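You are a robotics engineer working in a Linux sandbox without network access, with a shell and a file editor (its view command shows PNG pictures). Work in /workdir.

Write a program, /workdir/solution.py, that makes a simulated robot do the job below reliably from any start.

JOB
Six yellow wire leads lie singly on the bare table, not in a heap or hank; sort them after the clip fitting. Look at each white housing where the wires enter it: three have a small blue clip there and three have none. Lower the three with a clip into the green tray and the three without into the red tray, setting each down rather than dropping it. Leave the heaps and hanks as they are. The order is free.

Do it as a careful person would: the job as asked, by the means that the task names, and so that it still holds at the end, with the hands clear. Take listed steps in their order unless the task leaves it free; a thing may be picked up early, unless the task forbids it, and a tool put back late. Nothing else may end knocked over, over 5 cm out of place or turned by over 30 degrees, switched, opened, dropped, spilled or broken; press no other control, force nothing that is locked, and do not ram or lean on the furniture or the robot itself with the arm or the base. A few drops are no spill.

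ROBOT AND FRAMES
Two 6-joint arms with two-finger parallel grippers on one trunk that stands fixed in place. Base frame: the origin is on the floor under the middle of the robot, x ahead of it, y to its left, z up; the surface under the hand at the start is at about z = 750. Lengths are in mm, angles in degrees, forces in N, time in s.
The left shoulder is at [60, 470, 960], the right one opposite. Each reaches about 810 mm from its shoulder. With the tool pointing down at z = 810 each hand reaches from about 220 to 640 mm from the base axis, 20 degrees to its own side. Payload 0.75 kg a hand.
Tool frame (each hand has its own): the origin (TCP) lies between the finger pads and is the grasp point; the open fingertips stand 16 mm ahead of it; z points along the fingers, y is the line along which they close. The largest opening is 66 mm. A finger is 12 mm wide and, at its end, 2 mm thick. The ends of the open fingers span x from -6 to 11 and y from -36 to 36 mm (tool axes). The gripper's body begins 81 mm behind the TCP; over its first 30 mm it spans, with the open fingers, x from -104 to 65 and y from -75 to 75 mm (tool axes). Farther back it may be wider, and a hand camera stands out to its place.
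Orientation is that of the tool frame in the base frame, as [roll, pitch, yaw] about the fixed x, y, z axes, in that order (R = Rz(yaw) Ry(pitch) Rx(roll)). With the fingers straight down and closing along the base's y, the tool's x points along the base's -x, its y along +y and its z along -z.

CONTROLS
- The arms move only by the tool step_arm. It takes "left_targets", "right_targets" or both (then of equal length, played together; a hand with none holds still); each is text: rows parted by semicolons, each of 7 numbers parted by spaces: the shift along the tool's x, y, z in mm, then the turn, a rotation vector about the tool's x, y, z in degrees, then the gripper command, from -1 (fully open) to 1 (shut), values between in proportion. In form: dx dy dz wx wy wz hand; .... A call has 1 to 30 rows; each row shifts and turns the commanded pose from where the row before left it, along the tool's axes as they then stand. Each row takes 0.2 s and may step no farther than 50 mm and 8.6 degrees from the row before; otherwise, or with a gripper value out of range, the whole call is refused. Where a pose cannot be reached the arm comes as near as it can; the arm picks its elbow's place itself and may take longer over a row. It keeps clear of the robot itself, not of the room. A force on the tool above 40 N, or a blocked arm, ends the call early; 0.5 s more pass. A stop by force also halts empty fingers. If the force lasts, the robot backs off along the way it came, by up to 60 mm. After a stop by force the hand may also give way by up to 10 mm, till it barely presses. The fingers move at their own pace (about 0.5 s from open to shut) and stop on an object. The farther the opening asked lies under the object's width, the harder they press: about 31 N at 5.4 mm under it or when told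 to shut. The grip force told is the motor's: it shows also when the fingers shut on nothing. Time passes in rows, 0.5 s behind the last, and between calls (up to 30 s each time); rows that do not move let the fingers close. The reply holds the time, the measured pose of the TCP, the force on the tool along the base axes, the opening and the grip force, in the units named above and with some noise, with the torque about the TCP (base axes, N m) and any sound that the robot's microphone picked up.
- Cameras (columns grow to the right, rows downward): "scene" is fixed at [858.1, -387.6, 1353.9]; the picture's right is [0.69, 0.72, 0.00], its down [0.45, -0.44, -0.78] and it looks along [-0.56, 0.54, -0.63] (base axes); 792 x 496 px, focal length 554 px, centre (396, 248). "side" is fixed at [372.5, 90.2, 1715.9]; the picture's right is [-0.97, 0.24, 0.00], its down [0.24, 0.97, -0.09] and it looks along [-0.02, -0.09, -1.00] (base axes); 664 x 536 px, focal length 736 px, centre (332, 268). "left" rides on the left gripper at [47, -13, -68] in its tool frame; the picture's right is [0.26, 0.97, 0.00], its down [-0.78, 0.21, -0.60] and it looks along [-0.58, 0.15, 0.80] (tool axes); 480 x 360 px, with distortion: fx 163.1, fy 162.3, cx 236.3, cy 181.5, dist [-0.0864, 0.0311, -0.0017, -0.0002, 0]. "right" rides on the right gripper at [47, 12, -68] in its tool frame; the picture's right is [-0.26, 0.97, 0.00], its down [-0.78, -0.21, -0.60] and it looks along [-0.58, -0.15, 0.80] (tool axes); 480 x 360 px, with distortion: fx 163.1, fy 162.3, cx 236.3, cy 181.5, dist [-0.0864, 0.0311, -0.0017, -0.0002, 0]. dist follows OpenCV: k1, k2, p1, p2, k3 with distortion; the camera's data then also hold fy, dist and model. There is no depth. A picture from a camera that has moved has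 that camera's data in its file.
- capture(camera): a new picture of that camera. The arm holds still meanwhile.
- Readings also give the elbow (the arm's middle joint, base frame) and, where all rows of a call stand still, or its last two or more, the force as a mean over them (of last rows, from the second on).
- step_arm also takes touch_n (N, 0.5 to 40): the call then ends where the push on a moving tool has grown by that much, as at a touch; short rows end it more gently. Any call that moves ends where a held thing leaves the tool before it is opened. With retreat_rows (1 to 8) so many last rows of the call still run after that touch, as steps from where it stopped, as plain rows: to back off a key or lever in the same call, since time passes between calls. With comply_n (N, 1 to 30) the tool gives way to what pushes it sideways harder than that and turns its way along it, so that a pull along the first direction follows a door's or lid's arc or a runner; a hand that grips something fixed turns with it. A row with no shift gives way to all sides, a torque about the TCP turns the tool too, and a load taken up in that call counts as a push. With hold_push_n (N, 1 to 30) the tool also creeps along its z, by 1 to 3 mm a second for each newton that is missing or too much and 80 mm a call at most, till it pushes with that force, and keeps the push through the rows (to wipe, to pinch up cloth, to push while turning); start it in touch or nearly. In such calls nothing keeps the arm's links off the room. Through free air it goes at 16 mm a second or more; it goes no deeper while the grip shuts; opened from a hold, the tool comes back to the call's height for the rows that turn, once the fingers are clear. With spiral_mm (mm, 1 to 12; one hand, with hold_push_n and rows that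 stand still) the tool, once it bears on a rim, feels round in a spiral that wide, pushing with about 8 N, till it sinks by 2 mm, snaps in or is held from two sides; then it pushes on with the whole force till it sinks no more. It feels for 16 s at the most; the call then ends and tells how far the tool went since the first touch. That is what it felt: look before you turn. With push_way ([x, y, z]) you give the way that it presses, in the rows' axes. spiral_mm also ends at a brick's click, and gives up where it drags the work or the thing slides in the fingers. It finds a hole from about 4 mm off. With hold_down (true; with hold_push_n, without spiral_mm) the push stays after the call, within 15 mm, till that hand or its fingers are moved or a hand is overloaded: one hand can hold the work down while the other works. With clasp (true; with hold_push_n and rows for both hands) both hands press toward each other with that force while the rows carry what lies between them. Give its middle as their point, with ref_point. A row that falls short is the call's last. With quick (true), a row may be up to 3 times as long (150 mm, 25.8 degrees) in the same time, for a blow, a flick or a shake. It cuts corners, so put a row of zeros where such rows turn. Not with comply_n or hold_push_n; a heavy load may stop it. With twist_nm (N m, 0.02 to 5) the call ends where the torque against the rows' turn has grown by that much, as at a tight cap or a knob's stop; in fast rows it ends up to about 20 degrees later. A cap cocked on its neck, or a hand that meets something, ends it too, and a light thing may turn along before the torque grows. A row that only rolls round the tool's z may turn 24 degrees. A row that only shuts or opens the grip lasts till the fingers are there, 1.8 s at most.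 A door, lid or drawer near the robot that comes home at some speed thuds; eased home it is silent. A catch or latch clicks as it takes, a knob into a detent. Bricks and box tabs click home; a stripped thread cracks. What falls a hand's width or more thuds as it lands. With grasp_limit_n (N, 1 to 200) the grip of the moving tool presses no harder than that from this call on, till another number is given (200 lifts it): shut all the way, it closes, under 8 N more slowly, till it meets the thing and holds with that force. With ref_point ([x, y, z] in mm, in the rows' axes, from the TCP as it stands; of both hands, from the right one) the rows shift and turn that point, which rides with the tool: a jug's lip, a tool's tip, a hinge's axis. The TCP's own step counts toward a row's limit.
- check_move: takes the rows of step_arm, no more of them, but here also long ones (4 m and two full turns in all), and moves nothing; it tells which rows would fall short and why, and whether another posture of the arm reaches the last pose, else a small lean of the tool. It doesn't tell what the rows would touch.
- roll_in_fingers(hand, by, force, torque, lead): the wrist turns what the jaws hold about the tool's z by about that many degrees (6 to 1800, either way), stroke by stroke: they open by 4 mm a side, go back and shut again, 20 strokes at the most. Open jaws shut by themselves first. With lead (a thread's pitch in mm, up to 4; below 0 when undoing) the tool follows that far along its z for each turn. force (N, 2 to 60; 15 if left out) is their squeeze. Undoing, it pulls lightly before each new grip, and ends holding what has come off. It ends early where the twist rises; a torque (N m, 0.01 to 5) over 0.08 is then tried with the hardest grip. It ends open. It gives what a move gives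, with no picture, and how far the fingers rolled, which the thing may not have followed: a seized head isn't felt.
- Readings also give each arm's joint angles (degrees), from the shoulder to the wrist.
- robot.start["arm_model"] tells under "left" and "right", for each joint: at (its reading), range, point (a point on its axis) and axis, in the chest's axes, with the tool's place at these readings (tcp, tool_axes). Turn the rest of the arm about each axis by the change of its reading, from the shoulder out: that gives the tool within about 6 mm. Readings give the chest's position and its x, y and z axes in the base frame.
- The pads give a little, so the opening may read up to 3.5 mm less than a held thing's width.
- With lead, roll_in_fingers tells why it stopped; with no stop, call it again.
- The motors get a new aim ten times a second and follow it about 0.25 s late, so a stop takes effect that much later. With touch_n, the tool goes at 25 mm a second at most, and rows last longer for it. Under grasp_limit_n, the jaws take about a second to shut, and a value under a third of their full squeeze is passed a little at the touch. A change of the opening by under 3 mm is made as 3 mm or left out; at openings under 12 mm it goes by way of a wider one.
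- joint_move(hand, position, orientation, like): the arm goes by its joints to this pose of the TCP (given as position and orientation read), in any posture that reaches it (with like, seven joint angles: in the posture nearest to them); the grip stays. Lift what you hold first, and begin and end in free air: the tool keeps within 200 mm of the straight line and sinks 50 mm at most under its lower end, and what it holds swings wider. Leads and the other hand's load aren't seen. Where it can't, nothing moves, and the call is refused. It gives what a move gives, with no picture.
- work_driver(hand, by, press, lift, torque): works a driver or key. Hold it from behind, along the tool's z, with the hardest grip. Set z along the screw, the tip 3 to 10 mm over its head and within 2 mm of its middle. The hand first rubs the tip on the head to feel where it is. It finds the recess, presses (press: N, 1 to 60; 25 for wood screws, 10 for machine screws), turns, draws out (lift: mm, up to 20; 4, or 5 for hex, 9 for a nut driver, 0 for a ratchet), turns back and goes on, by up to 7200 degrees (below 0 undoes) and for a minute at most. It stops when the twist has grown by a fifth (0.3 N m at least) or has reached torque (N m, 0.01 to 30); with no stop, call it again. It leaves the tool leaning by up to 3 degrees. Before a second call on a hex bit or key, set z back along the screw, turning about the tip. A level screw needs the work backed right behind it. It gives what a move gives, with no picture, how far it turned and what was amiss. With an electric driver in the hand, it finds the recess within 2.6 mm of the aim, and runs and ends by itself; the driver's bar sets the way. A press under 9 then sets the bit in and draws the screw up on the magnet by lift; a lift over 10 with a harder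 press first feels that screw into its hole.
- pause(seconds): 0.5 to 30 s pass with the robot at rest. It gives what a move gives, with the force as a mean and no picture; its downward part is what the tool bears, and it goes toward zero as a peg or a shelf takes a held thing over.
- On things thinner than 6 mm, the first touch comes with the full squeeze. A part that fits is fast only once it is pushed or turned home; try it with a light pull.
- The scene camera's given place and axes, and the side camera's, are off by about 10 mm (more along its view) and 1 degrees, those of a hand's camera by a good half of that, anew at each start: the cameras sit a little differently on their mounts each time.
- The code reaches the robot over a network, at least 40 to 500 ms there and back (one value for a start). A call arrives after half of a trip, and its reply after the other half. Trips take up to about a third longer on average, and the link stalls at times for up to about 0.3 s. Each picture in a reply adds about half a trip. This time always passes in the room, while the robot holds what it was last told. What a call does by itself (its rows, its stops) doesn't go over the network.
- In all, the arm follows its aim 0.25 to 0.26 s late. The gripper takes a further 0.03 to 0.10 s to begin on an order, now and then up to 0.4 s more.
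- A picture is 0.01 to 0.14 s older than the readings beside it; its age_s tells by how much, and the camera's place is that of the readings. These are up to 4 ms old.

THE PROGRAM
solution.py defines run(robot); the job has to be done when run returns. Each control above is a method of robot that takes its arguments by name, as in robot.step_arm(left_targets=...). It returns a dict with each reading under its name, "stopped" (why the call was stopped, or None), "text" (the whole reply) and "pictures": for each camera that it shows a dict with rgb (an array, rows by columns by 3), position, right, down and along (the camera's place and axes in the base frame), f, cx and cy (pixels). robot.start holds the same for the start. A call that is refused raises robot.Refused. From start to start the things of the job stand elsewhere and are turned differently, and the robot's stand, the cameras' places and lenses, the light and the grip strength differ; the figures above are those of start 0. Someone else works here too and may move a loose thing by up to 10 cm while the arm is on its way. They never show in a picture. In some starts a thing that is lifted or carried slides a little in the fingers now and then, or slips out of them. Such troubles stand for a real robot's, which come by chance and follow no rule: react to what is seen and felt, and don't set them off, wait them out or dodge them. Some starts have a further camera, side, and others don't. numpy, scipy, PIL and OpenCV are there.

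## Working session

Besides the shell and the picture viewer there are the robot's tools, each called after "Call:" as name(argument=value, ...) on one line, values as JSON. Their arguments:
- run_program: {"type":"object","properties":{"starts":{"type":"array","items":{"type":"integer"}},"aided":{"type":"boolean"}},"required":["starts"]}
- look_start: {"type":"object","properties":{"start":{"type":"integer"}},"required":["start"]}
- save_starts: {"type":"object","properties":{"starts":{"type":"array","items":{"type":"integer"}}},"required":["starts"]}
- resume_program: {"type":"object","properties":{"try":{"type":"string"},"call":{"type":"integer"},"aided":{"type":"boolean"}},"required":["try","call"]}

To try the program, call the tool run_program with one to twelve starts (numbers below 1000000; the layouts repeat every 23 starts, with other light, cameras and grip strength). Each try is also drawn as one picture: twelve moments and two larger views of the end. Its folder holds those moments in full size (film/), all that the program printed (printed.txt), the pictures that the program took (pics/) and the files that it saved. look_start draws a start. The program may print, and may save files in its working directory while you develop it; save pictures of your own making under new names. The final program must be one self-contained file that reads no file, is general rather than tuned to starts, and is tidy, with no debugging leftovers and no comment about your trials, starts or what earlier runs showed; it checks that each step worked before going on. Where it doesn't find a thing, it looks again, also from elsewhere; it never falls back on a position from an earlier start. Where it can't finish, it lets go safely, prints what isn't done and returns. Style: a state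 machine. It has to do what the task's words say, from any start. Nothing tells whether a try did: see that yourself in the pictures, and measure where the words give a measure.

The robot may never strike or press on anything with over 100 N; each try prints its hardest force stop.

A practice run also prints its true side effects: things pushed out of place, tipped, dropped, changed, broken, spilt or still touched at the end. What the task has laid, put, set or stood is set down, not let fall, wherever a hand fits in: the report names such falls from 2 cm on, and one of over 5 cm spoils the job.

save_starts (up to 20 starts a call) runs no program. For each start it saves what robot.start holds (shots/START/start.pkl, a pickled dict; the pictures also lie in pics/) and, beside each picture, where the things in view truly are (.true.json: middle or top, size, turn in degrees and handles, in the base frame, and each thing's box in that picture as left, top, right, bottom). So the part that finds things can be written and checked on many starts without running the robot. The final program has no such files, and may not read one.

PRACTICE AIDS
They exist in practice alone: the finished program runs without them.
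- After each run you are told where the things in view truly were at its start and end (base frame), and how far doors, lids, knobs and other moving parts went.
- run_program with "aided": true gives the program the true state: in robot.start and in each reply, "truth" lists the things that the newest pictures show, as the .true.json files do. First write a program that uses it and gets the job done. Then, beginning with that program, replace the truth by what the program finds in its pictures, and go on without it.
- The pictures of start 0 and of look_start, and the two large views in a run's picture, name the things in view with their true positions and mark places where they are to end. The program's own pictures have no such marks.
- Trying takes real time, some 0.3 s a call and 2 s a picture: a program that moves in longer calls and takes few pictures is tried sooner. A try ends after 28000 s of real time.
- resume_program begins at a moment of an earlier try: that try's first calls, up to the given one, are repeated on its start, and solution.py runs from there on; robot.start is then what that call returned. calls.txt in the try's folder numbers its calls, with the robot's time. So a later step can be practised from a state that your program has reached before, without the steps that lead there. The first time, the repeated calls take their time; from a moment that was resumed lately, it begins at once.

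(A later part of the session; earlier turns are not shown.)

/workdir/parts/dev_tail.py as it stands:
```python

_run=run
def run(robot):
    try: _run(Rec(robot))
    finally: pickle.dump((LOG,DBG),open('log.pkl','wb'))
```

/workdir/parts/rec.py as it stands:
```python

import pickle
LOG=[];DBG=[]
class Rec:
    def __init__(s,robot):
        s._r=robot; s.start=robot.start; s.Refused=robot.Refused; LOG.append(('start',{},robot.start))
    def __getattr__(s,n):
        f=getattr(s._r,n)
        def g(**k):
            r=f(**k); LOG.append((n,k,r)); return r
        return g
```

```bash
cd /workdir && cat build.sh && cat parts/a_geom.py parts/b_see.py
```

```text
#!/bin/sh
cd /workdir
if [ "$1" = final ]; then cat parts/[a-y]_*.py | grep -v '#D$' > solution.py
else cat parts/rec.py parts/[a-y]_*.py parts/dev_tail.py $2 > solution.py; fi
python3 -m py_compile solution.py && wc -l solution.py
import copy
import itertools

import cv2
import numpy as np
from scipy import ndimage
from scipy.optimize import least_squares

TABLE = 750.0
WORK_AREA = ((130, 720), (-400, 400))   # the part of the table that the hands serve
HOUSING = np.array([24.0, 11.0, 8.0])   # a housing's x points along its wires
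WIRE = 136.0                            # from a housing's middle to its wires' tips
TRAY = np.array([166.0, 85.0, 26.0])
TRAY_WALL = 4.0
TRAY_FLOOR = 4.0
SAFE = TABLE + 105                      # fingertips this high clear everything
CARRY = 38.0                            # a carried housing clears the trays' rims
TURNING = 320.0                         # this far out, swinging wires clear the robot
EACH = 3                                # leads for each tray
TIP = np.array([3.0, 0.0, 16.0])        # between the fingertips, in the tool frame


# ---------------------------------------------------------------- geometry

def wrap(angle, period=360.0):
    return (angle + period / 2) % period - period / 2


def heading(vector):
    return float(np.degrees(np.arctan2(vector[1], vector[0])))


def unit(vectors):
    return vectors / (np.linalg.norm(vectors, axis=-1, keepdims=True) + 1e-9)


def grid(*axes):
    """Every combination of the axes' values, one in a row."""
    return np.stack(np.meshgrid(*axes, indexing="ij"), -1).reshape(-1, len(axes)).astype(float)


def shift(x=0.0, y=0.0, z=0.0):
    frame = np.eye(4)
    frame[:3, 3] = x, y, z
    return frame


def turn(x=0.0, y=0.0, z=0.0):
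    """The frame turned by a rotation vector."""
    frame = np.eye(4)
    frame[:3, :3] = cv2.Rodrigues(np.radians([x, y, z]))[0]
    return frame


def framed(origin, axes):
    """The frame with this origin and, as nearly as can be, these axes."""
    u, _, v = np.linalg.svd(np.transpose(axes))
    frame = shift(*origin)
    frame[:3, :3] = u @ v
    return frame


def turn_vector(frame):
    return np.degrees(cv2.Rodrigues(frame[:3, :3])[0].ravel())


def inverse(frame):
    return np.linalg.inv(frame)


def apply(frame, points):
    return np.tensordot(points, frame[:3, :3], (-1, 1)) + frame[:3, 3]


def lying(x, y, yaw, z=TABLE):
    """The frame of something that lies level."""
    return shift(x, y, z) @ turn(z=yaw)


def plan_of(frame):
    return np.array([frame[0, 3], frame[1, 3], heading(frame[:3, 0])])


def apart(a, b):
    """The level distance between two frames."""
    return float(np.linalg.norm(a[:2, 3] - b[:2, 3]))


def outside(frame, size, points):
    """How far points lie outside a level rectangle; below 0 within it."""
    over = np.abs(apply(inverse(frame), points)[..., :2]) - size[:2] / 2
    return np.linalg.norm(np.maximum(over, 0), axis=-1) + np.minimum(over.max(-1), 0)


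def outside_hull(corners, pixels):
    """How far pixels lie outside the convex hull of some corners."""
    hull = corners[cv2.convexHull(corners.astype(np.float32), returnPoints=False)[:, 0]]
    normals = unit((np.roll(hull, -1, 0) - hull)[:, ::-1] * [1, -1])
    return (pixels @ normals.T - (hull * normals).sum(1)).max(1)


def lean_and_yaw(tool):
    """Splits a tool frame's turn into its lean from straight down and its yaw."""
    axis = np.cross([0, 0, -1], tool[:3, 2])
    lean = unit(axis) * np.degrees(np.arctan2(np.linalg.norm(axis), -tool[2, 2]))
    return lean, heading((turn(*-lean) @ tool)[:3, 0])


def fingers_at(frame, pitch=0.0):
    """The tool frame that has its fingertips at a frame's origin and points down its z."""
    return frame @ turn(y=pitch) @ turn(x=180) @ shift(*-TIP)


# ------------------------------------------------------------------ seeing

class View:
    """A picture with the place that it was taken from."""

    def __init__(self, picture):
        self.rgb = np.asarray(picture["rgb"], np.float32)
        self.log = np.log(cv2.GaussianBlur(self.rgb, (0, 0), 0.6) + 8)
        self.frame = framed(picture["position"], [picture["right"], picture["down"], picture["along"]])
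        self.focal = np.array([picture["f"], picture.get("fy", picture["f"])])
        self.centre = np.array([picture["cx"], picture["cy"]])
        self.lens = np.array(picture.get("dist", np.zeros(5)), float)
        self.free = np.ones(self.rgb.shape[:2], bool)   # not hidden by fingers
        self.joints = None

    def placed(self, frame):
        view = copy.copy(self)
        view.frame = frame
        return view

    def project(self, points):
        x, y, z = self.frame[:3, :3].T @ (points.reshape(-1, 3) - self.frame[:3, 3]).T
        x, y = np.clip((x, y) / np.maximum(z, 1), -4, 4)
        k1, k2, p1, p2, k3 = self.lens
        r = x * x + y * y
        bent = x * k + 2 * p1 * x * y + p2 * (r + 2 * x * x), y * k + p1 * (r + 2 * y * y) + 2 * p2 * x * y
        return (np.stack(bent, -1) * self.focal + self.centre).reshape(*points.shape[:-1], 2)

    def rays(self, pixels):
        """The directions of some pixels, in the camera's axes."""
        flat = cv2.undistortPoints((pixels - self.centre) / self.focal, np.eye(3), self.lens)[:, 0]
        return unit(np.c_[flat, np.ones(len(flat))])

    def grain(self, point):
        """The length that one pixel covers at a point."""
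        return float((point - self.frame[:3, 3]) @ self.frame[:3, 2] / self.focal[0])

    def flat(self, image, frame, xs, ys):
        """An image of this view redrawn on a frame's plane, indexed by x and y; 0 beyond the picture."""
        pixels = self.project(apply(frame, grid(xs, ys, [0]))).reshape(len(xs), len(ys), 2)
        return cv2.remap(image, np.clip(pixels, -9, 9999).astype(np.float32), None, cv2.INTER_LINEAR)

    def coloured(self, colour):
        """Where the picture has a tray's colour, or that of the table's wood."""
        r, g, b = np.moveaxis(cv2.GaussianBlur(self.log, (0, 0), 0.7), -1, 0)
        tint = r - g + 0.45 * (b - g)
        if colour == "red":
            return (tint > 0.22) & (r > g + 0.22) & (r > 3.8)
        if colour == "green":
            return (tint < -0.16) & (b < g) & (r < g - 0.06) & (g > 3.6)
        return (np.abs(tint) < 0.16) & (g > 4.2) & ((r > b + 0.1) | (g > 5)) & self.free


def sample(image, pixels, order=1):
    return ndimage.map_coordinates(image, [pixels[..., 1], pixels[..., 0]], order=order, mode="nearest")


def disc(size):
    return cv2.getStructuringElement(cv2.MORPH_ELLIPSE, (size, size))


def tray_corners():
    angles = np.radians(grid([0, 90, 180, 270], [1, 23, 45, 67, 89]).sum(1))
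    rays = np.c_[np.cos(angles), np.sin(angles)]
    return np.vstack([np.c_[np.sign(rays) * (TRAY[:2] / 2 - 8) + rays * radius, np.full(len(rays), z)]
                      for radius, z in ((8, TRAY[2]), (6, 0))])


TRAY_CORNERS = tray_corners()


def tray_misfit(view, frame, outline):
    """By about how many pixels the rays of an outline pass outside a tray."""
    rays, corners = outline @ view.frame[:3, :3].T, apply(frame, TRAY_CORNERS) - view.frame[:3, 3]
    steep = np.maximum(-rays[:, 2], 0.1)
    return outside_hull(corners[:, :2] / -corners[:, 2:], rays[:, :2] / steep[:, None]) * steep * view.focal[0]


def tray_outline(view, mask, frame):
    """The pixels of the outer border of the coloured patch that lies about where a tray would."""
    labels, count = ndimage.label(cv2.morphologyEx(mask.astype(np.uint8), cv2.MORPH_OPEN, disc(3)))
    inside = view.flat(labels.astype(np.float32), frame @ shift(z=20), np.arange(-70, 71, 5), np.arange(-30, 31, 5))
    patch = np.isin(labels, [label for label in range(1, count + 1) if np.sum(inside == label) > 5]).astype(np.uint8)
    border = np.argwhere(patch - cv2.erode(patch, disc(3)))[:, ::-1]
    if len(border) < 40:
        return border
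    border = border[outside_hull(border, border) > -2.5]
    slopes = np.gradient(cv2.GaussianBlur(patch.astype(np.float32), (0, 0), 2))
    outward = -unit(np.c_[sample(slopes[1], border), sample(slopes[0], border)])
    across = border[:, None] + np.arange(-3, 3.6, 0.25)[:, None] * outward[:, None]
    colours = np.stack([sample(view.rgb[..., channel], across, 3) for channel in range(3)], -1)
    change = colours[:, -4:].mean(1) - colours[:, 2:8].mean(1)
    edge = np.gradient(np.einsum("nsc,nc->ns", colours, change), axis=1).argmax(1)
    sharp = (edge > 0) & (edge < across.shape[1] - 1) & sample(view.free, across[:, -1], 0)
    return across[np.arange(len(edge)), edge][sharp]


def find_tray(view, colour, near=None):
    """A tray's frame and the rays of its outline, or None."""
    mask = view.coloured(colour) & view.free
    spans = WORK_AREA if near is None else near[:2, 3, None] + [-240, 240]
    xs, ys = (np.arange(low, high, 4.0) for low, high in spans)
    evidence = np.where(mask, 1, -np.clip(view.log[..., 1] - 3.4, 0.2, 1)) * view.free
    evidence = view.flat(evidence, shift(z=TABLE + 20), xs, ys)
    best = (0, 0, 0, 0)
    for yaw in range(0, 180, 6):
        beyond = outside(turn(z=yaw), TRAY, grid(*[np.arange(-116, 117, 4)] * 2, [0])).reshape(59, 59)
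        shape = (beyond < 0) - 0.7 * ((beyond > 4) & (beyond < 20))
        match = cv2.filter2D(evidence, -1, shape / np.sum(beyond < 0), borderType=cv2.BORDER_CONSTANT)
        i, j = np.unravel_index(match.argmax(), match.shape)
        turned = 0 if near is None else abs(wrap(yaw - plan_of(near)[2], 180))
        best = max(best, (match[i, j] - turned / 600, xs[i], ys[j], yaw))
    match, *plan = best
    outline = tray_outline(view, mask, lying(*plan))
    if match < (0.8 if near is None else 0.15) or len(outline) < 40:
        return None
    outline = view.rays(outline)
    for scale in (3, 0.7):
        fit = least_squares(lambda p: tray_misfit(view, lying(*p), outline), plan, loss="cauchy", f_scale=scale)
        plan = fit.x
    grain = np.linalg.norm(view.frame[:3, 3] - lying(*plan)[:3, 3]) / view.focal[0]
    close = np.abs(fit.fun) < 2 + 4 / grain
    slopes = np.array([(tray_misfit(view, lying(*plan + step), outline) - fit.fun) * close for step in np.eye(3)])
    firmness = np.linalg.svd(slopes, compute_uv=False).min()
    DBG.append(('tray', colour, match, close.sum() * grain, close.mean(), firmness, np.median(np.abs(fit.fun))))  #D
    if firmness < 1 or close.mean() < 0.6 or close.sum() < max(40, 130 / grain):
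        return None
    return lying(*plan), outline


def housing_contrast(view, frame, plans):
    """For housings at these plans in a frame: by how much their sides stand out, the weakest counting most."""
    length, width, height = HOUSING
    step = max(1.2, 1.4 * view.grain(frame[:3, 3]))
    spread = np.linspace(-4, 4, 4)
    sides = [grid(sign * (length / 2 + np.array([-step, step])), spread) for sign in (1, -1)]
    sides += [grid(sign * (width / 2 - 0.3 + np.array([-step, step])), middle + spread)[:, ::-1] for sign in (1, -1) for middle in (6, -6)]
    flat = (np.array(sides) @ [1, 1j]) * np.exp(1j * np.radians(plans[:, 2, None, None])) + (plans[:, :2] @ [1, 1j])[:, None, None]
    steps = []
    for z in (height, 0):
        points = apply(frame, np.stack([flat.real, flat.imag, np.full(flat.shape, z)], -1))
        level = sample(view.log[..., 2], view.project(points))
        steps.append(np.tanh(2 * (level[..., :4] - level[..., 4:])).mean(-1) / 2)
    sides = np.maximum(steps[0], 0.7 * steps[1])
    return sides.min(1), sides.mean(1)


def fit_housing(view, frame, reach=4.0, swing=82.0):
    """The housing that fits best near a frame, and how clearly it shows."""
    plan, span = np.zeros(3), np.array([reach, reach, swing])
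    for counts in np.array([(5, 5, 11)] + [(5, 5, 5)] * 2):
        plans = plan + span * grid(*(np.linspace(-1, 1, count) for count in counts))
        weakest, mean = housing_contrast(view, frame, plans)
        best = np.argmax(weakest + mean)
        plan, span = plans[best], span * 2 / counts
    return frame @ lying(*plan, 0), weakest[best]


def lies_singly(view, frame, ground, margin=0.0):
    """Whether a white thing here has bare ground round it, and nothing as white close by."""
    points = grid(np.arange(-36, 37, 2), np.arange(-30, 31, 2), [HOUSING[2] - 2])
    beyond = outside(np.eye(4), HOUSING, points)
    pixels = view.project(apply(frame, points))
    level = sample(view.log[..., 2], pixels)
    ring = (beyond > 6 + margin) & (beyond < 25)
    bare = ring & sample(ground, pixels, 0)
    if bare.sum() < 0.5 * ring.sum():
        return False
    white, around = np.median(level[beyond < -2 - margin / 4]), np.median(level[bare])
    crowd = np.mean(level[ring] > white - 0.35 * (white - around))
    DBG.append(('single', frame, white - around, crowd, margin))  #D
    return white > around + 0.1 and crowd < 0.06 + 0.01 * margin


def bright_spots(view, near, reach):
    """Level frames, round a frame and at its height, where something of a housing's size is bright."""
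    xs, ys = (np.arange(max(low, middle - reach) - 30, min(high, middle + reach) + 30, 1.5)
              for middle, (low, high) in zip(np.clip(near[:2, 3], *np.transpose(WORK_AREA)), WORK_AREA))
    level = view.flat(view.log[..., 2], shift(z=near[2, 3] + 6), xs, ys)
    spots = cv2.morphologyEx(level, cv2.MORPH_OPEN, disc(5))
    spots = cv2.GaussianBlur(cv2.morphologyEx(spots, cv2.MORPH_TOPHAT, disc(15)), (0, 0), 3)
    peaks = (spots == cv2.dilate(spots, disc(13))) & (spots > 0.07) & (level > 4.3)
    frames = [lying(xs[i], ys[j], 0, near[2, 3]) for i, j in np.argwhere(peaks[20:-20, 20:-20]) + 20]
    return [frame for frame in frames if view.grain(frame[:3, 3]) < 2.8]


def distinct(frames, gap):
    kept = []
    for frame in frames:
        if all(apart(frame, other) > gap for other in kept):
            kept.append(frame)
    return kept


def single_housings(view, near, reach, anywhere=False):
    """The frames, either way round, of the housings that lie singly on the bare table, or on any ground."""
    ground = view.coloured("wood") | anywhere
    spots = bright_spots(view, lying(*plan_of(near)), reach)
    fits = [fit_housing(view, spot) for spot in spots if lies_singly(view, spot, ground, margin=10)]
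    return distinct([frame for frame, contrast in fits if contrast > 0.08 and lies_singly(view, frame, ground)], 8)


def housings_in(view, tray):
    """The frames, either way round, of the housings in a tray."""
    spots = bright_spots(view, tray @ shift(z=TRAY_FLOOR), 95)
    fits = [fit_housing(view, spot, 6) for spot in spots if outside(tray, TRAY, spot[:3, 3]) < -2]
    DBG.append(('in tray', [(plan_of(inverse(tray) @ f), c) for f, c in fits]))  #D
    return distinct([frame for frame, contrast in sorted(fits, key=lambda fit: -fit[1]) if contrast > 0.2], 9)


def trace_wires(view, frame, length=WIRE):
    """Follows the wires from a housing's +x end: how clearly they show, and how far aside they end."""
    xs, ys = np.arange(18, length - 2, 1.0), np.arange(-70, 71, 1.0)
    flat = view.flat(view.log, frame @ shift(z=2.5), xs, ys)
    shade = np.stack([flat[..., 1], 2 * (flat[..., 1] - flat[..., 2])])
    shade = ndimage.uniform_filter1d(shade, 3, axis=1)[:, ::3]
    ridge = np.linalg.norm(shade - ndimage.median_filter(shade, (1, 1, 17)), axis=0)
    ridge = ndimage.gaussian_filter1d(np.minimum(ridge, 0.3), 1.5, axis=1)
    part = (xs[::3] - HOUSING[0] / 2) / (WIRE - HOUSING[0] / 2)
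    shapes = grid(np.arange(-50, 51, 2), np.arange(-20, 21, 2), np.arange(-4, 5, 2))
    shapes = shapes[np.abs(shapes @ [1, 4, 10]) < 40]
    curves = shapes @ [part, 4 * part * (1 - part), 10 * part * (1 - part) * (1 - 2 * part)]
    scores = np.sqrt(ridge)[np.arange(len(part)), np.rint(curves - ys[0]).astype(int)].mean(1) ** 2
    return scores.max(), shapes[scores.argmax(), 0]


def facing_wires(view, frame):
    """A housing's frame turned so that its x points along the wires."""
    return max((frame, frame @ turn(z=180)), key=lambda way: trace_wires(view, way, 55)[0])


def blue_area(view, frame):
    """The area, in square mm, that shows blue where the wires enter a housing."""
    flat = view.flat(view.log, frame @ shift(z=HOUSING[2]), np.arange(-4, 20, 0.5), np.arange(-6, 6.1, 0.5))
    blue = flat[..., 2] - flat[..., 0]
    return np.sum(blue[24:] > np.median(blue[:20, 6:-6]) + 0.25) / 4


def finger_corners(width, length):
    """For each finger, points along its four edges in the tool frame."""
    back, near, outer = grid(np.arange(0, length, 2), [0, 1], [0, 1]).T
    points = np.c_[np.where(near, 8.4 + 0.21 * back, -1.3 - 0.36 * back),
                   width / 2 + np.where(outer, 2.3 + 0.41 * back, 0.1 * back), TIP[2] - back]
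    return np.array([points, points * [1, -1, 1]])


def finger_edges(width):
    """Lines of points along the fingers' edges in the tool frame, each with the side on which it is free."""
    for corners, side in zip(finger_corners(width, 32), (1, -1)):
        yield corners[11::4], side
        yield np.linspace(corners[2], corners[0], 8)[2:-2], -side
        yield corners[8::4], -side


def find_mount(views, mount, width):
    """A hand camera's true place in the tool frame, from where it sees the dark fingers,
    and the share of their edges that shows."""
    def outline(change):
        eye = views[0].placed(mount @ shift(*change[:3]) @ turn(*change[3:]))
        lines = [(eye.project(points), side) for points, side in finger_edges(width)]
        normals = [side * unit(np.gradient(line, axis=0))[:, ::-1] * [1, -1] for line, side in lines]
        return np.vstack([line for line, _ in lines]), np.vstack(normals)

    brightest = np.max([view.rgb.mean(2) for view in views], axis=0)
    level = cv2.GaussianBlur(np.log(brightest + 10), (0, 0), 1)
    slides = grid(*[np.arange(-32, 33)] * 2)[:, None]
    best = (-1, None)
    for depth in range(-27, 28, 3):
        pixels, normals = outline([0, 0, depth, 0, 0, 0])
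        steps = sample(level, pixels + slides + 2 * normals) - sample(level, pixels + slides - 2 * normals)
        scores = np.clip(steps, -0.3, 0.9).mean(1)
        best = max(best, (scores.max(), pixels + slides[scores.argmax()]), key=lambda entry: entry[0])
    change = np.r_[least_squares(lambda c: (outline([*c, 0, 0, 0])[0] - best[1]).ravel(), np.zeros(3)).x, 0, 0, 0]
    for _ in range(2):
        pixels, normals = outline(change)
        across = pixels[:, None] + np.arange(-5, 5.1, 0.1)[:, None] * normals[:, None]
        level = sample(brightest, across, 3)
        edges = across[np.arange(len(pixels)), np.gradient(level, axis=1).argmax(1)]
        clear = level[:, -1] > 1.6 * level[:, 0]
        change = least_squares(lambda c: np.r_[((edges - outline(c)[0]) * normals).sum(1) * clear / 0.3,
                                               c / [4, 4, 8, 0.5, 0.5, 0.5]], change, loss="soft_l1").x
    return mount @ shift(*change[:3]) @ turn(*change[3:]), clear.mean()
```

```bash
cd /workdir && cat parts/c_arm.py parts/d_cal.py parts/e_plan.py
```

```text
# -------------------------------------------------------------------- arms

class Blocked(Exception):
    """A move was out of reach or was stopped."""


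class Arm:
    """One arm with its gripper and hand camera. Its poses are true ones: the readings, corrected by `zero`."""

    JOINTS = [0, 1, 3, 4, 5, 6]
    OPEN = 66.0

    def __init__(self, robot, side):
        self.robot, self.side = robot, side
        self.sign = 1 if side == "left" else -1
        model = robot.start["arm_model"][side]
        chest = framed(robot.start["chest position"], robot.start["chest axes"])
        self.home = np.array(model["at"])[self.JOINTS]
        self.twist_limit = np.abs(model["range"][-1]).min() - 7
        self.points = apply(chest, model["point"])[self.JOINTS]
        self.axes = unit(np.array(model["axis"])[self.JOINTS] @ chest[:3, :3].T)
        self.home_tool = chest @ framed(model["tcp"], model["tool_axes"])
        self.shoulder, elbow, wrist = self.points[[1, 2, 4]]
        self.wrist = apply(inverse(self.home_tool), wrist)
        self.stretch = 0.962 * (np.linalg.norm(elbow - self.shoulder) + np.linalg.norm(wrist - elbow))
        self.zero = np.zeros(6)
        self.lag = np.outer([-1, 1], [0.1, 1.2, 0.5, 0.1, 0.2, 0.15])
        self.read(robot.start)
        self.command = self.joints
        self.opening = self.OPEN
        self.told_mount = inverse(self.tool) @ View(robot.start["pictures"][side]).frame
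        self.mount = self.told_mount

    def read(self, reply):
        self.joints = np.array(reply[self.side + "_joint angles"], float)[self.JOINTS]
        self.width = reply[self.side + "_grip_width"]
        self.push = reply[self.side + "_contact_force"][2]

    @property
    def tool(self):
        return self.forward(self.joints + self.zero)

    @property
    def tip(self):
        return apply(self.tool, TIP)

    def chain(self, joints):
        """The tool frame at some joint angles, and how it changes with each of them."""
        frame, axes, points = np.eye(4), [], []
        for axis, point, angle in zip(self.axes, self.points, joints - self.home):
            axes.append(frame[:3, :3] @ axis)
            points.append(frame[:3, :3] @ point + frame[:3, 3])
            step = turn(*axis * angle)
            step[:3, 3] = point - step[:3, :3] @ point
            frame = frame @ step
        tool = frame @ self.home_tool
        return tool, np.c_[np.radians(np.cross(axes, tool[:3, 3] - points)), axes].T

    def forward(self, joints):
        return self.chain(joints)[0]

    def bearing_and_twist(self, tool):
        """The way from the shoulder to the wrist, and the hand's turn from its middle position."""
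        bearing = heading(apply(tool, self.wrist) - self.shoulder)
        return bearing, wrap(lean_and_yaw(tool)[1] - bearing - 180)

    def solve(self, tool, seed=None):
        """The joint angles for a tool frame, or None."""
        bearing, twist = self.bearing_and_twist(tool)
        joints = np.array([-self.sign * bearing, 40, 70, 0, 70, self.sign * twist] if seed is None else seed)
        for _ in range(30):
            now, change = self.chain(joints)
            miss = np.r_[tool[:3, 3] - now[:3, 3], turn_vector(tool @ inverse(now))]
            if np.abs(miss).max() < 0.01:
                return joints
            step = np.linalg.solve(change.T @ change + 1e-4 * np.eye(6), change.T @ miss)
            joints = joints + step * min(1, 20 / np.abs(step).max())
        return None

    def reaches(self, tool):
        return (np.linalg.norm(apply(tool, self.wrist) - self.shoulder) < self.stretch
                and abs(self.sign * self.bearing_and_twist(tool)[1] - self.zero[5]) < self.twist_limit)

    def leaned(self, tool, pivot):
        """A tool frame turned about a point, and leaned towards the shoulder, just enough to be in reach."""
        x, y = unit(pivot[:2] - self.shoulder[:2])
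        for lean, yaw in itertools.product(range(0, 51, 2), (0, -5, 5, -10, 10, -15, 15)):
            frame = shift(*pivot) @ turn(y * lean, -x * lean) @ turn(z=yaw) @ shift(*-pivot) @ tool
            if self.reaches(frame):
                return frame
        raise Blocked("out of reach")

    def look(self):
        """A new picture of the hand's camera, at its true place."""
        view = View(self.robot.capture(camera=self.side)["pictures"][self.side])
        view.joints = self.solve(view.frame @ inverse(self.told_mount), self.joints)
        self.mask_fingers(view)
        return self.corrected(view, self.zero)

    def mask_fingers(self, view):
        hidden = np.zeros(view.free.shape, np.uint8)
        for corners in view.placed(self.mount).project(finger_corners(self.width, 76)):
            cv2.fillConvexPoly(hidden, cv2.convexHull(corners.astype(np.int32)), 1)
        view.free = cv2.dilate(hidden, disc(7)) == 0

    def corrected(self, view, zero):
        return view.placed(self.forward(view.joints + zero) @ self.mount)

    def viewpoint(self, target, distance, yaw, pitch=0.0, roll=0.0, below=12.0):
        """A tool frame from which the camera sees a point, `below` degrees off the tool's z towards the fingers."""
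        spot = self.mount[:3, 3] * [1, 0, 1] + apply(turn(y=-below), [0, 0, distance])
        return self.leaned(shift(*target) @ turn(z=yaw) @ turn(y=pitch) @ turn(x=180 + roll) @ shift(*-spot), target)

    def path(self, start, goal, pace):
        """Tool frames that take the fingertips along a straight line and turn the hand the way it can go."""
        ends = [np.r_[apply(t, TIP), lean_and_yaw(t)[0], sum(self.bearing_and_twist(t)) + 180] for t in (start, goal)]
        way = ends[1] - ends[0]
        count = int(max(np.linalg.norm(way[:3]), 4 * np.linalg.norm(way[3:])) / pace) + 1
        for v in np.linspace(*ends, count + 1)[1:]:
            yield fingers_at(shift(*v[:3]) @ turn(*v[3:6]) @ turn(z=v[6]))

    def move(self, *goals, pace=30.0, rest=3):
        """Goes through some tool frames, each joint's command running ahead by what its friction holds it back."""
        joints, start = self.joints + self.zero, self.tool
        ahead, run, commands = self.command - self.joints, np.zeros(6), []
        for goal in goals:
            for tool in self.path(start, goal, pace):
                new = self.solve(tool, joints)
                if new is None:
                    raise Blocked("out of reach")
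                step, joints = new - joints, new
                run = np.clip(run + step, -1, 1)
                ahead = ahead + (np.where(step > 0, self.lag[1], self.lag[0]) - ahead) * np.minimum(np.abs(step) / 0.3, 1)
                commands.append(joints - self.zero + ahead)
            start = goal
        self.send(commands + commands[-1:] * rest)
        for way, ran in enumerate((run < -0.9, run > 0.9)):
            self.lag[way, ran] += 0.5 * np.clip(self.command - self.joints - self.lag[way], -0.6, 0.6)[ran]
        DBG.append(('move', self.side, goal, self.tool, run, self.command - self.joints, self.joints))  #D

    def send(self, commands):
        rows, reached, last = [], [self.command], self.forward(self.command)
        for command in commands:
            step = inverse(last) @ self.forward(command)
            parts = int(max(np.linalg.norm(step[:3, 3]) / 48, np.linalg.norm(turn_vector(step)) / 8.3)) + 1
            for between in np.linspace(reached[-1], command, parts + 1)[1:]:
                tool = self.forward(between)
                step, last = inverse(last) @ tool, tool
                rows.append(" ".join("%.4f" % v for v in (*step[:3, 3], *turn_vector(step), 1 - 2 * self.opening / self.OPEN)))
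                reached.append(between)
        for first in range(0, len(rows), 30):
            batch = rows[first:first + 30]
            reply = self.robot.step_arm(**{self.side + "_targets": ";".join(batch)})
            self.read(reply)
            self.command = reached[first + len(batch)]
            if reply["stopped"]:
                self.command = self.joints
                raise Blocked(reply["stopped"])

    def grip(self, opening):
        if opening != self.opening:
            self.opening = opening
            self.send([self.command] * 2)

    def travel(self, goal):
        """Takes the empty hand to a tool frame, above everything on the table."""
        def raised(tool):
            return self.leaned(shift(z=SAFE - apply(tool, TIP)[2]) @ tool, np.r_[apply(tool, TIP)[:2], SAFE])

        self.move(*[raised(tool) for tool in (self.tool, goal) if apply(tool, TIP)[2] < SAFE - 10], goal)

    def touch_down(self, goal):
        """Lowers the hand till something bears it, and takes the push off; gives its height over the goal."""
        def height():
            return self.tip[2] - apply(goal, TIP)[2]

        drag = np.inf
        for above, pace in ((14, 8), (6, 4)):
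            self.move(shift(z=above) @ goal, pace=pace, rest=1)
            drag = min(drag, self.push)
            if height() > above + 5:
                break
        for _ in range(20):
            before = height()
            self.send([self.solve(shift(z=-2) @ self.forward(self.command), self.command)])
            if height() < -10 or (self.push > max(drag, 4) + 3 and before - height() < 0.8):
                break
        self.send([self.joints + 0.3 * (self.command - self.joints)])
        return height()

    def park(self):
        self.travel(fingers_at(lying(300, self.sign * 340, 180, TABLE + 240)))

    def holds(self):
        return HOUSING[2] - 3.5 < self.width < HOUSING[1] + 2.5


def fit_zero(arm, views, trays, housings):
    """The joints' offsets with which all views agree best on the things they show, and the misfit in pixels.

    A tray is a list of (view number, frame, outline), a housing one of (view number, frame, pixel).
    """
    def misfit(values):
        placed = [arm.corrected(view, values[:6]) for view in views]
        plans = values[6:].reshape(-1, 3)
        errors = [np.zeros(0)]
        for plan, sightings in zip(plans, trays):
            errors += [tray_misfit(placed[n], lying(*plan), outline[::len(outline) // 30]) for n, _, outline in sightings]
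        for plan, sightings in zip(plans[len(trays):], housings):
            top = np.r_[plan[:2], TABLE + HOUSING[2]]
            errors += [np.tile(placed[n].project(top) - pixel, 4) for n, _, pixel in sightings]
        return np.concatenate(errors)

    def weighted(values, scale):
        errors = misfit(values) / scale
        return np.r_[np.sign(errors) * np.sqrt(np.log1p(errors ** 2)), values[:6] / [0.1, 0.5, 0.5, 2, 2, 3]]

    values = np.concatenate([arm.zero] + [plan_of(sightings[-1][1]) for sightings in trays + housings])
    for scale in (3, 1):
        values = least_squares(weighted, values, args=(scale,), ftol=1e-3, max_nfev=25).x
    return values[:6], np.abs(misfit(values))


def calibrate(arm, views, trays):
    """Finds the camera's mount and the joints' offsets from several views; tells whether these agree."""
    arm.mount, clearness = find_mount(views, arm.told_mount, arm.OPEN)
    for view in views:
        arm.mask_fingers(view)
    outlines = []
    for colour, near in trays.items():
        found = [find_tray(arm.corrected(view, arm.zero), colour, near) for view in views]
        outlines.append([(n, *tray) for n, tray in enumerate(found) if tray is not None])
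    outlines = [sightings for sightings in outlines if sightings]
    if max(map(len, outlines), default=0) < 3:
        return False
    zero, _ = fit_zero(arm, views, outlines, [])
    DBG.append(('zero1', zero))  #D
    housings = []
    for n, view in enumerate(arm.corrected(view, zero) for view in views):
        for frame in single_housings(view, view.frame, 250):
            same = [sightings for sightings in housings if apart(sightings[0][1], frame) < 20]
            if not same:
                housings.append([])
            (same or housings)[-1].append((n, frame, view.project(apply(frame, [0, 0, HOUSING[2]]))))
    zero, misfit = fit_zero(arm, views, outlines, [sightings for sightings in housings if len(sightings) > 1])
    DBG.append(('zero2', zero, np.percentile(misfit, [50, 90, 97]), [len(s) for s in outlines], [len(s) for s in housings], clearness))  #D
    if clearness < 0.6 or np.median(misfit) > 0.8 or np.percentile(misfit, 85) > 3:
        return False
    arm.zero = zero
    DBG.append(('cal', arm.side, zero))  #D
    return True


# ---------------------------------------------------------------- planning

class Lead:
    """A lead as it lies, and how it is to be taken and laid down."""

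    def __init__(self, frame, bend, eye):
        self.frame = frame      # at the foot of its housing
        self.bend = bend        # the angle between its housing and the way to its wires' tips
        self.eye = eye          # where it was seen from
        self.colour = None      # of the tray that it belongs in
        self.pitch = 0.0        # of the fingers on its housing
        self.grasp = None
        self.opening = None
        self.berth = None       # its frame in the tray's frame


RELEASE = HOUSING[1] + 6


def clash(tool, opening, trays, housings):
    """How deep the fingers would cut into a tray's wall or a housing; below 0, the room that is left."""
    points = apply(tool, finger_corners(opening, 36).reshape(-1, 3))
    depths = [-99.0]
    for tray in trays:
        beyond = outside(tray, TRAY, points[points[:, 2] < TABLE + TRAY[2]])
        depths += list(beyond + TRAY_WALL if outside(tray, TRAY, apply(tool, TIP)) < 0 else -beyond)
    for housing in housings:
        low = np.vstack([points[points[:, 2] < housing[2, 3] + HOUSING[2]], apply(tool, TIP + grid([-8, 8], [-5, 0, 5], [0]))])
        depths += list(-outside(housing, HOUSING, low))
    return max(depths)


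def crowding(depth):
    return max(depth + 4, 0) ** 2


def carried(frame, pitch):
    """The tool frame that holds a lead above a place, with its wires raised."""
    return fingers_at(shift(z=CARRY) @ frame @ turn(y=-9), pitch)


def cheapest(options, extra):
    """The least total of the options' own costs and an extra one that takes longer to work out."""
    best = (np.inf, None)
    for cost, *option in sorted(options):
        if cost >= best[0]:
            break
        more, result = extra(*option)
        best = min(best, (cost + more, result), key=lambda entry: entry[0])
    return best


def plan_grasp(arm, lead, pitch, trays, others):
    """The cost of the best grasp at this pitch, with its tool frame and opening."""
    def judge(roll, yaw, opening):
        tool = fingers_at(lead.frame @ turn(z=yaw) @ turn(x=roll), pitch)
        if not arm.reaches(tool) or not arm.reaches(shift(z=CARRY) @ tool):
            return np.inf, None
        return crowding(clash(tool, opening, trays, others)), (tool, opening)

    options = itertools.product((0, -6, 6, -12, 12), (0, -9, 9), (26, 20))
    return cheapest([(2 * abs(roll) + 4 * abs(yaw) + 26 - opening, roll, yaw, opening) for roll, yaw, opening in options], judge)


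def plan_berth(arm, lead, pitch, tray, others):
    """The cost of the best way to lay a lead lengthwise into a tray, with its frame in the tray's."""
    def judge(end, aside, tip, roll, tilt):
        chord = np.degrees((tip - 0.6 * aside) / WIRE)
        gap = 4 + HOUSING[1] / 2 * abs(np.radians(chord - lead.bend))
        berth = (turn(z=end) @ shift(TRAY_WALL + gap + (HOUSING[0] - TRAY[0]) / 2, aside, TRAY_FLOOR)
                 @ turn(z=chord) @ turn(y=-tilt) @ turn(x=roll) @ turn(z=-lead.bend))
        tool = fingers_at(tray @ berth, pitch)
        if not arm.reaches(tool) or not arm.reaches(carried(tray @ berth, pitch)):
            return np.inf, None
        swing = abs(arm.bearing_and_twist(tool)[1] - twist)
        return crowding(clash(tool, HOUSING[1] + 2, [tray], others)) / 2 + swing / 20, berth

    twist = arm.bearing_and_twist(arm.tool)[1]
    spread = 1.5 * (len(others) < EACH - 1)   # the first ones leave room between them
    options = itertools.product((0, 180), range(-24, 25, 3), (0, -18, 18), range(-24, 25, 6), (3, 12))
    return cheapest([(spread * (24 - abs(aside)) + abs(tip) / 3 + abs(roll) + 2 * tilt, end, aside, tip, roll, tilt)
                     for end, aside, tip, roll, tilt in options], judge)
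```

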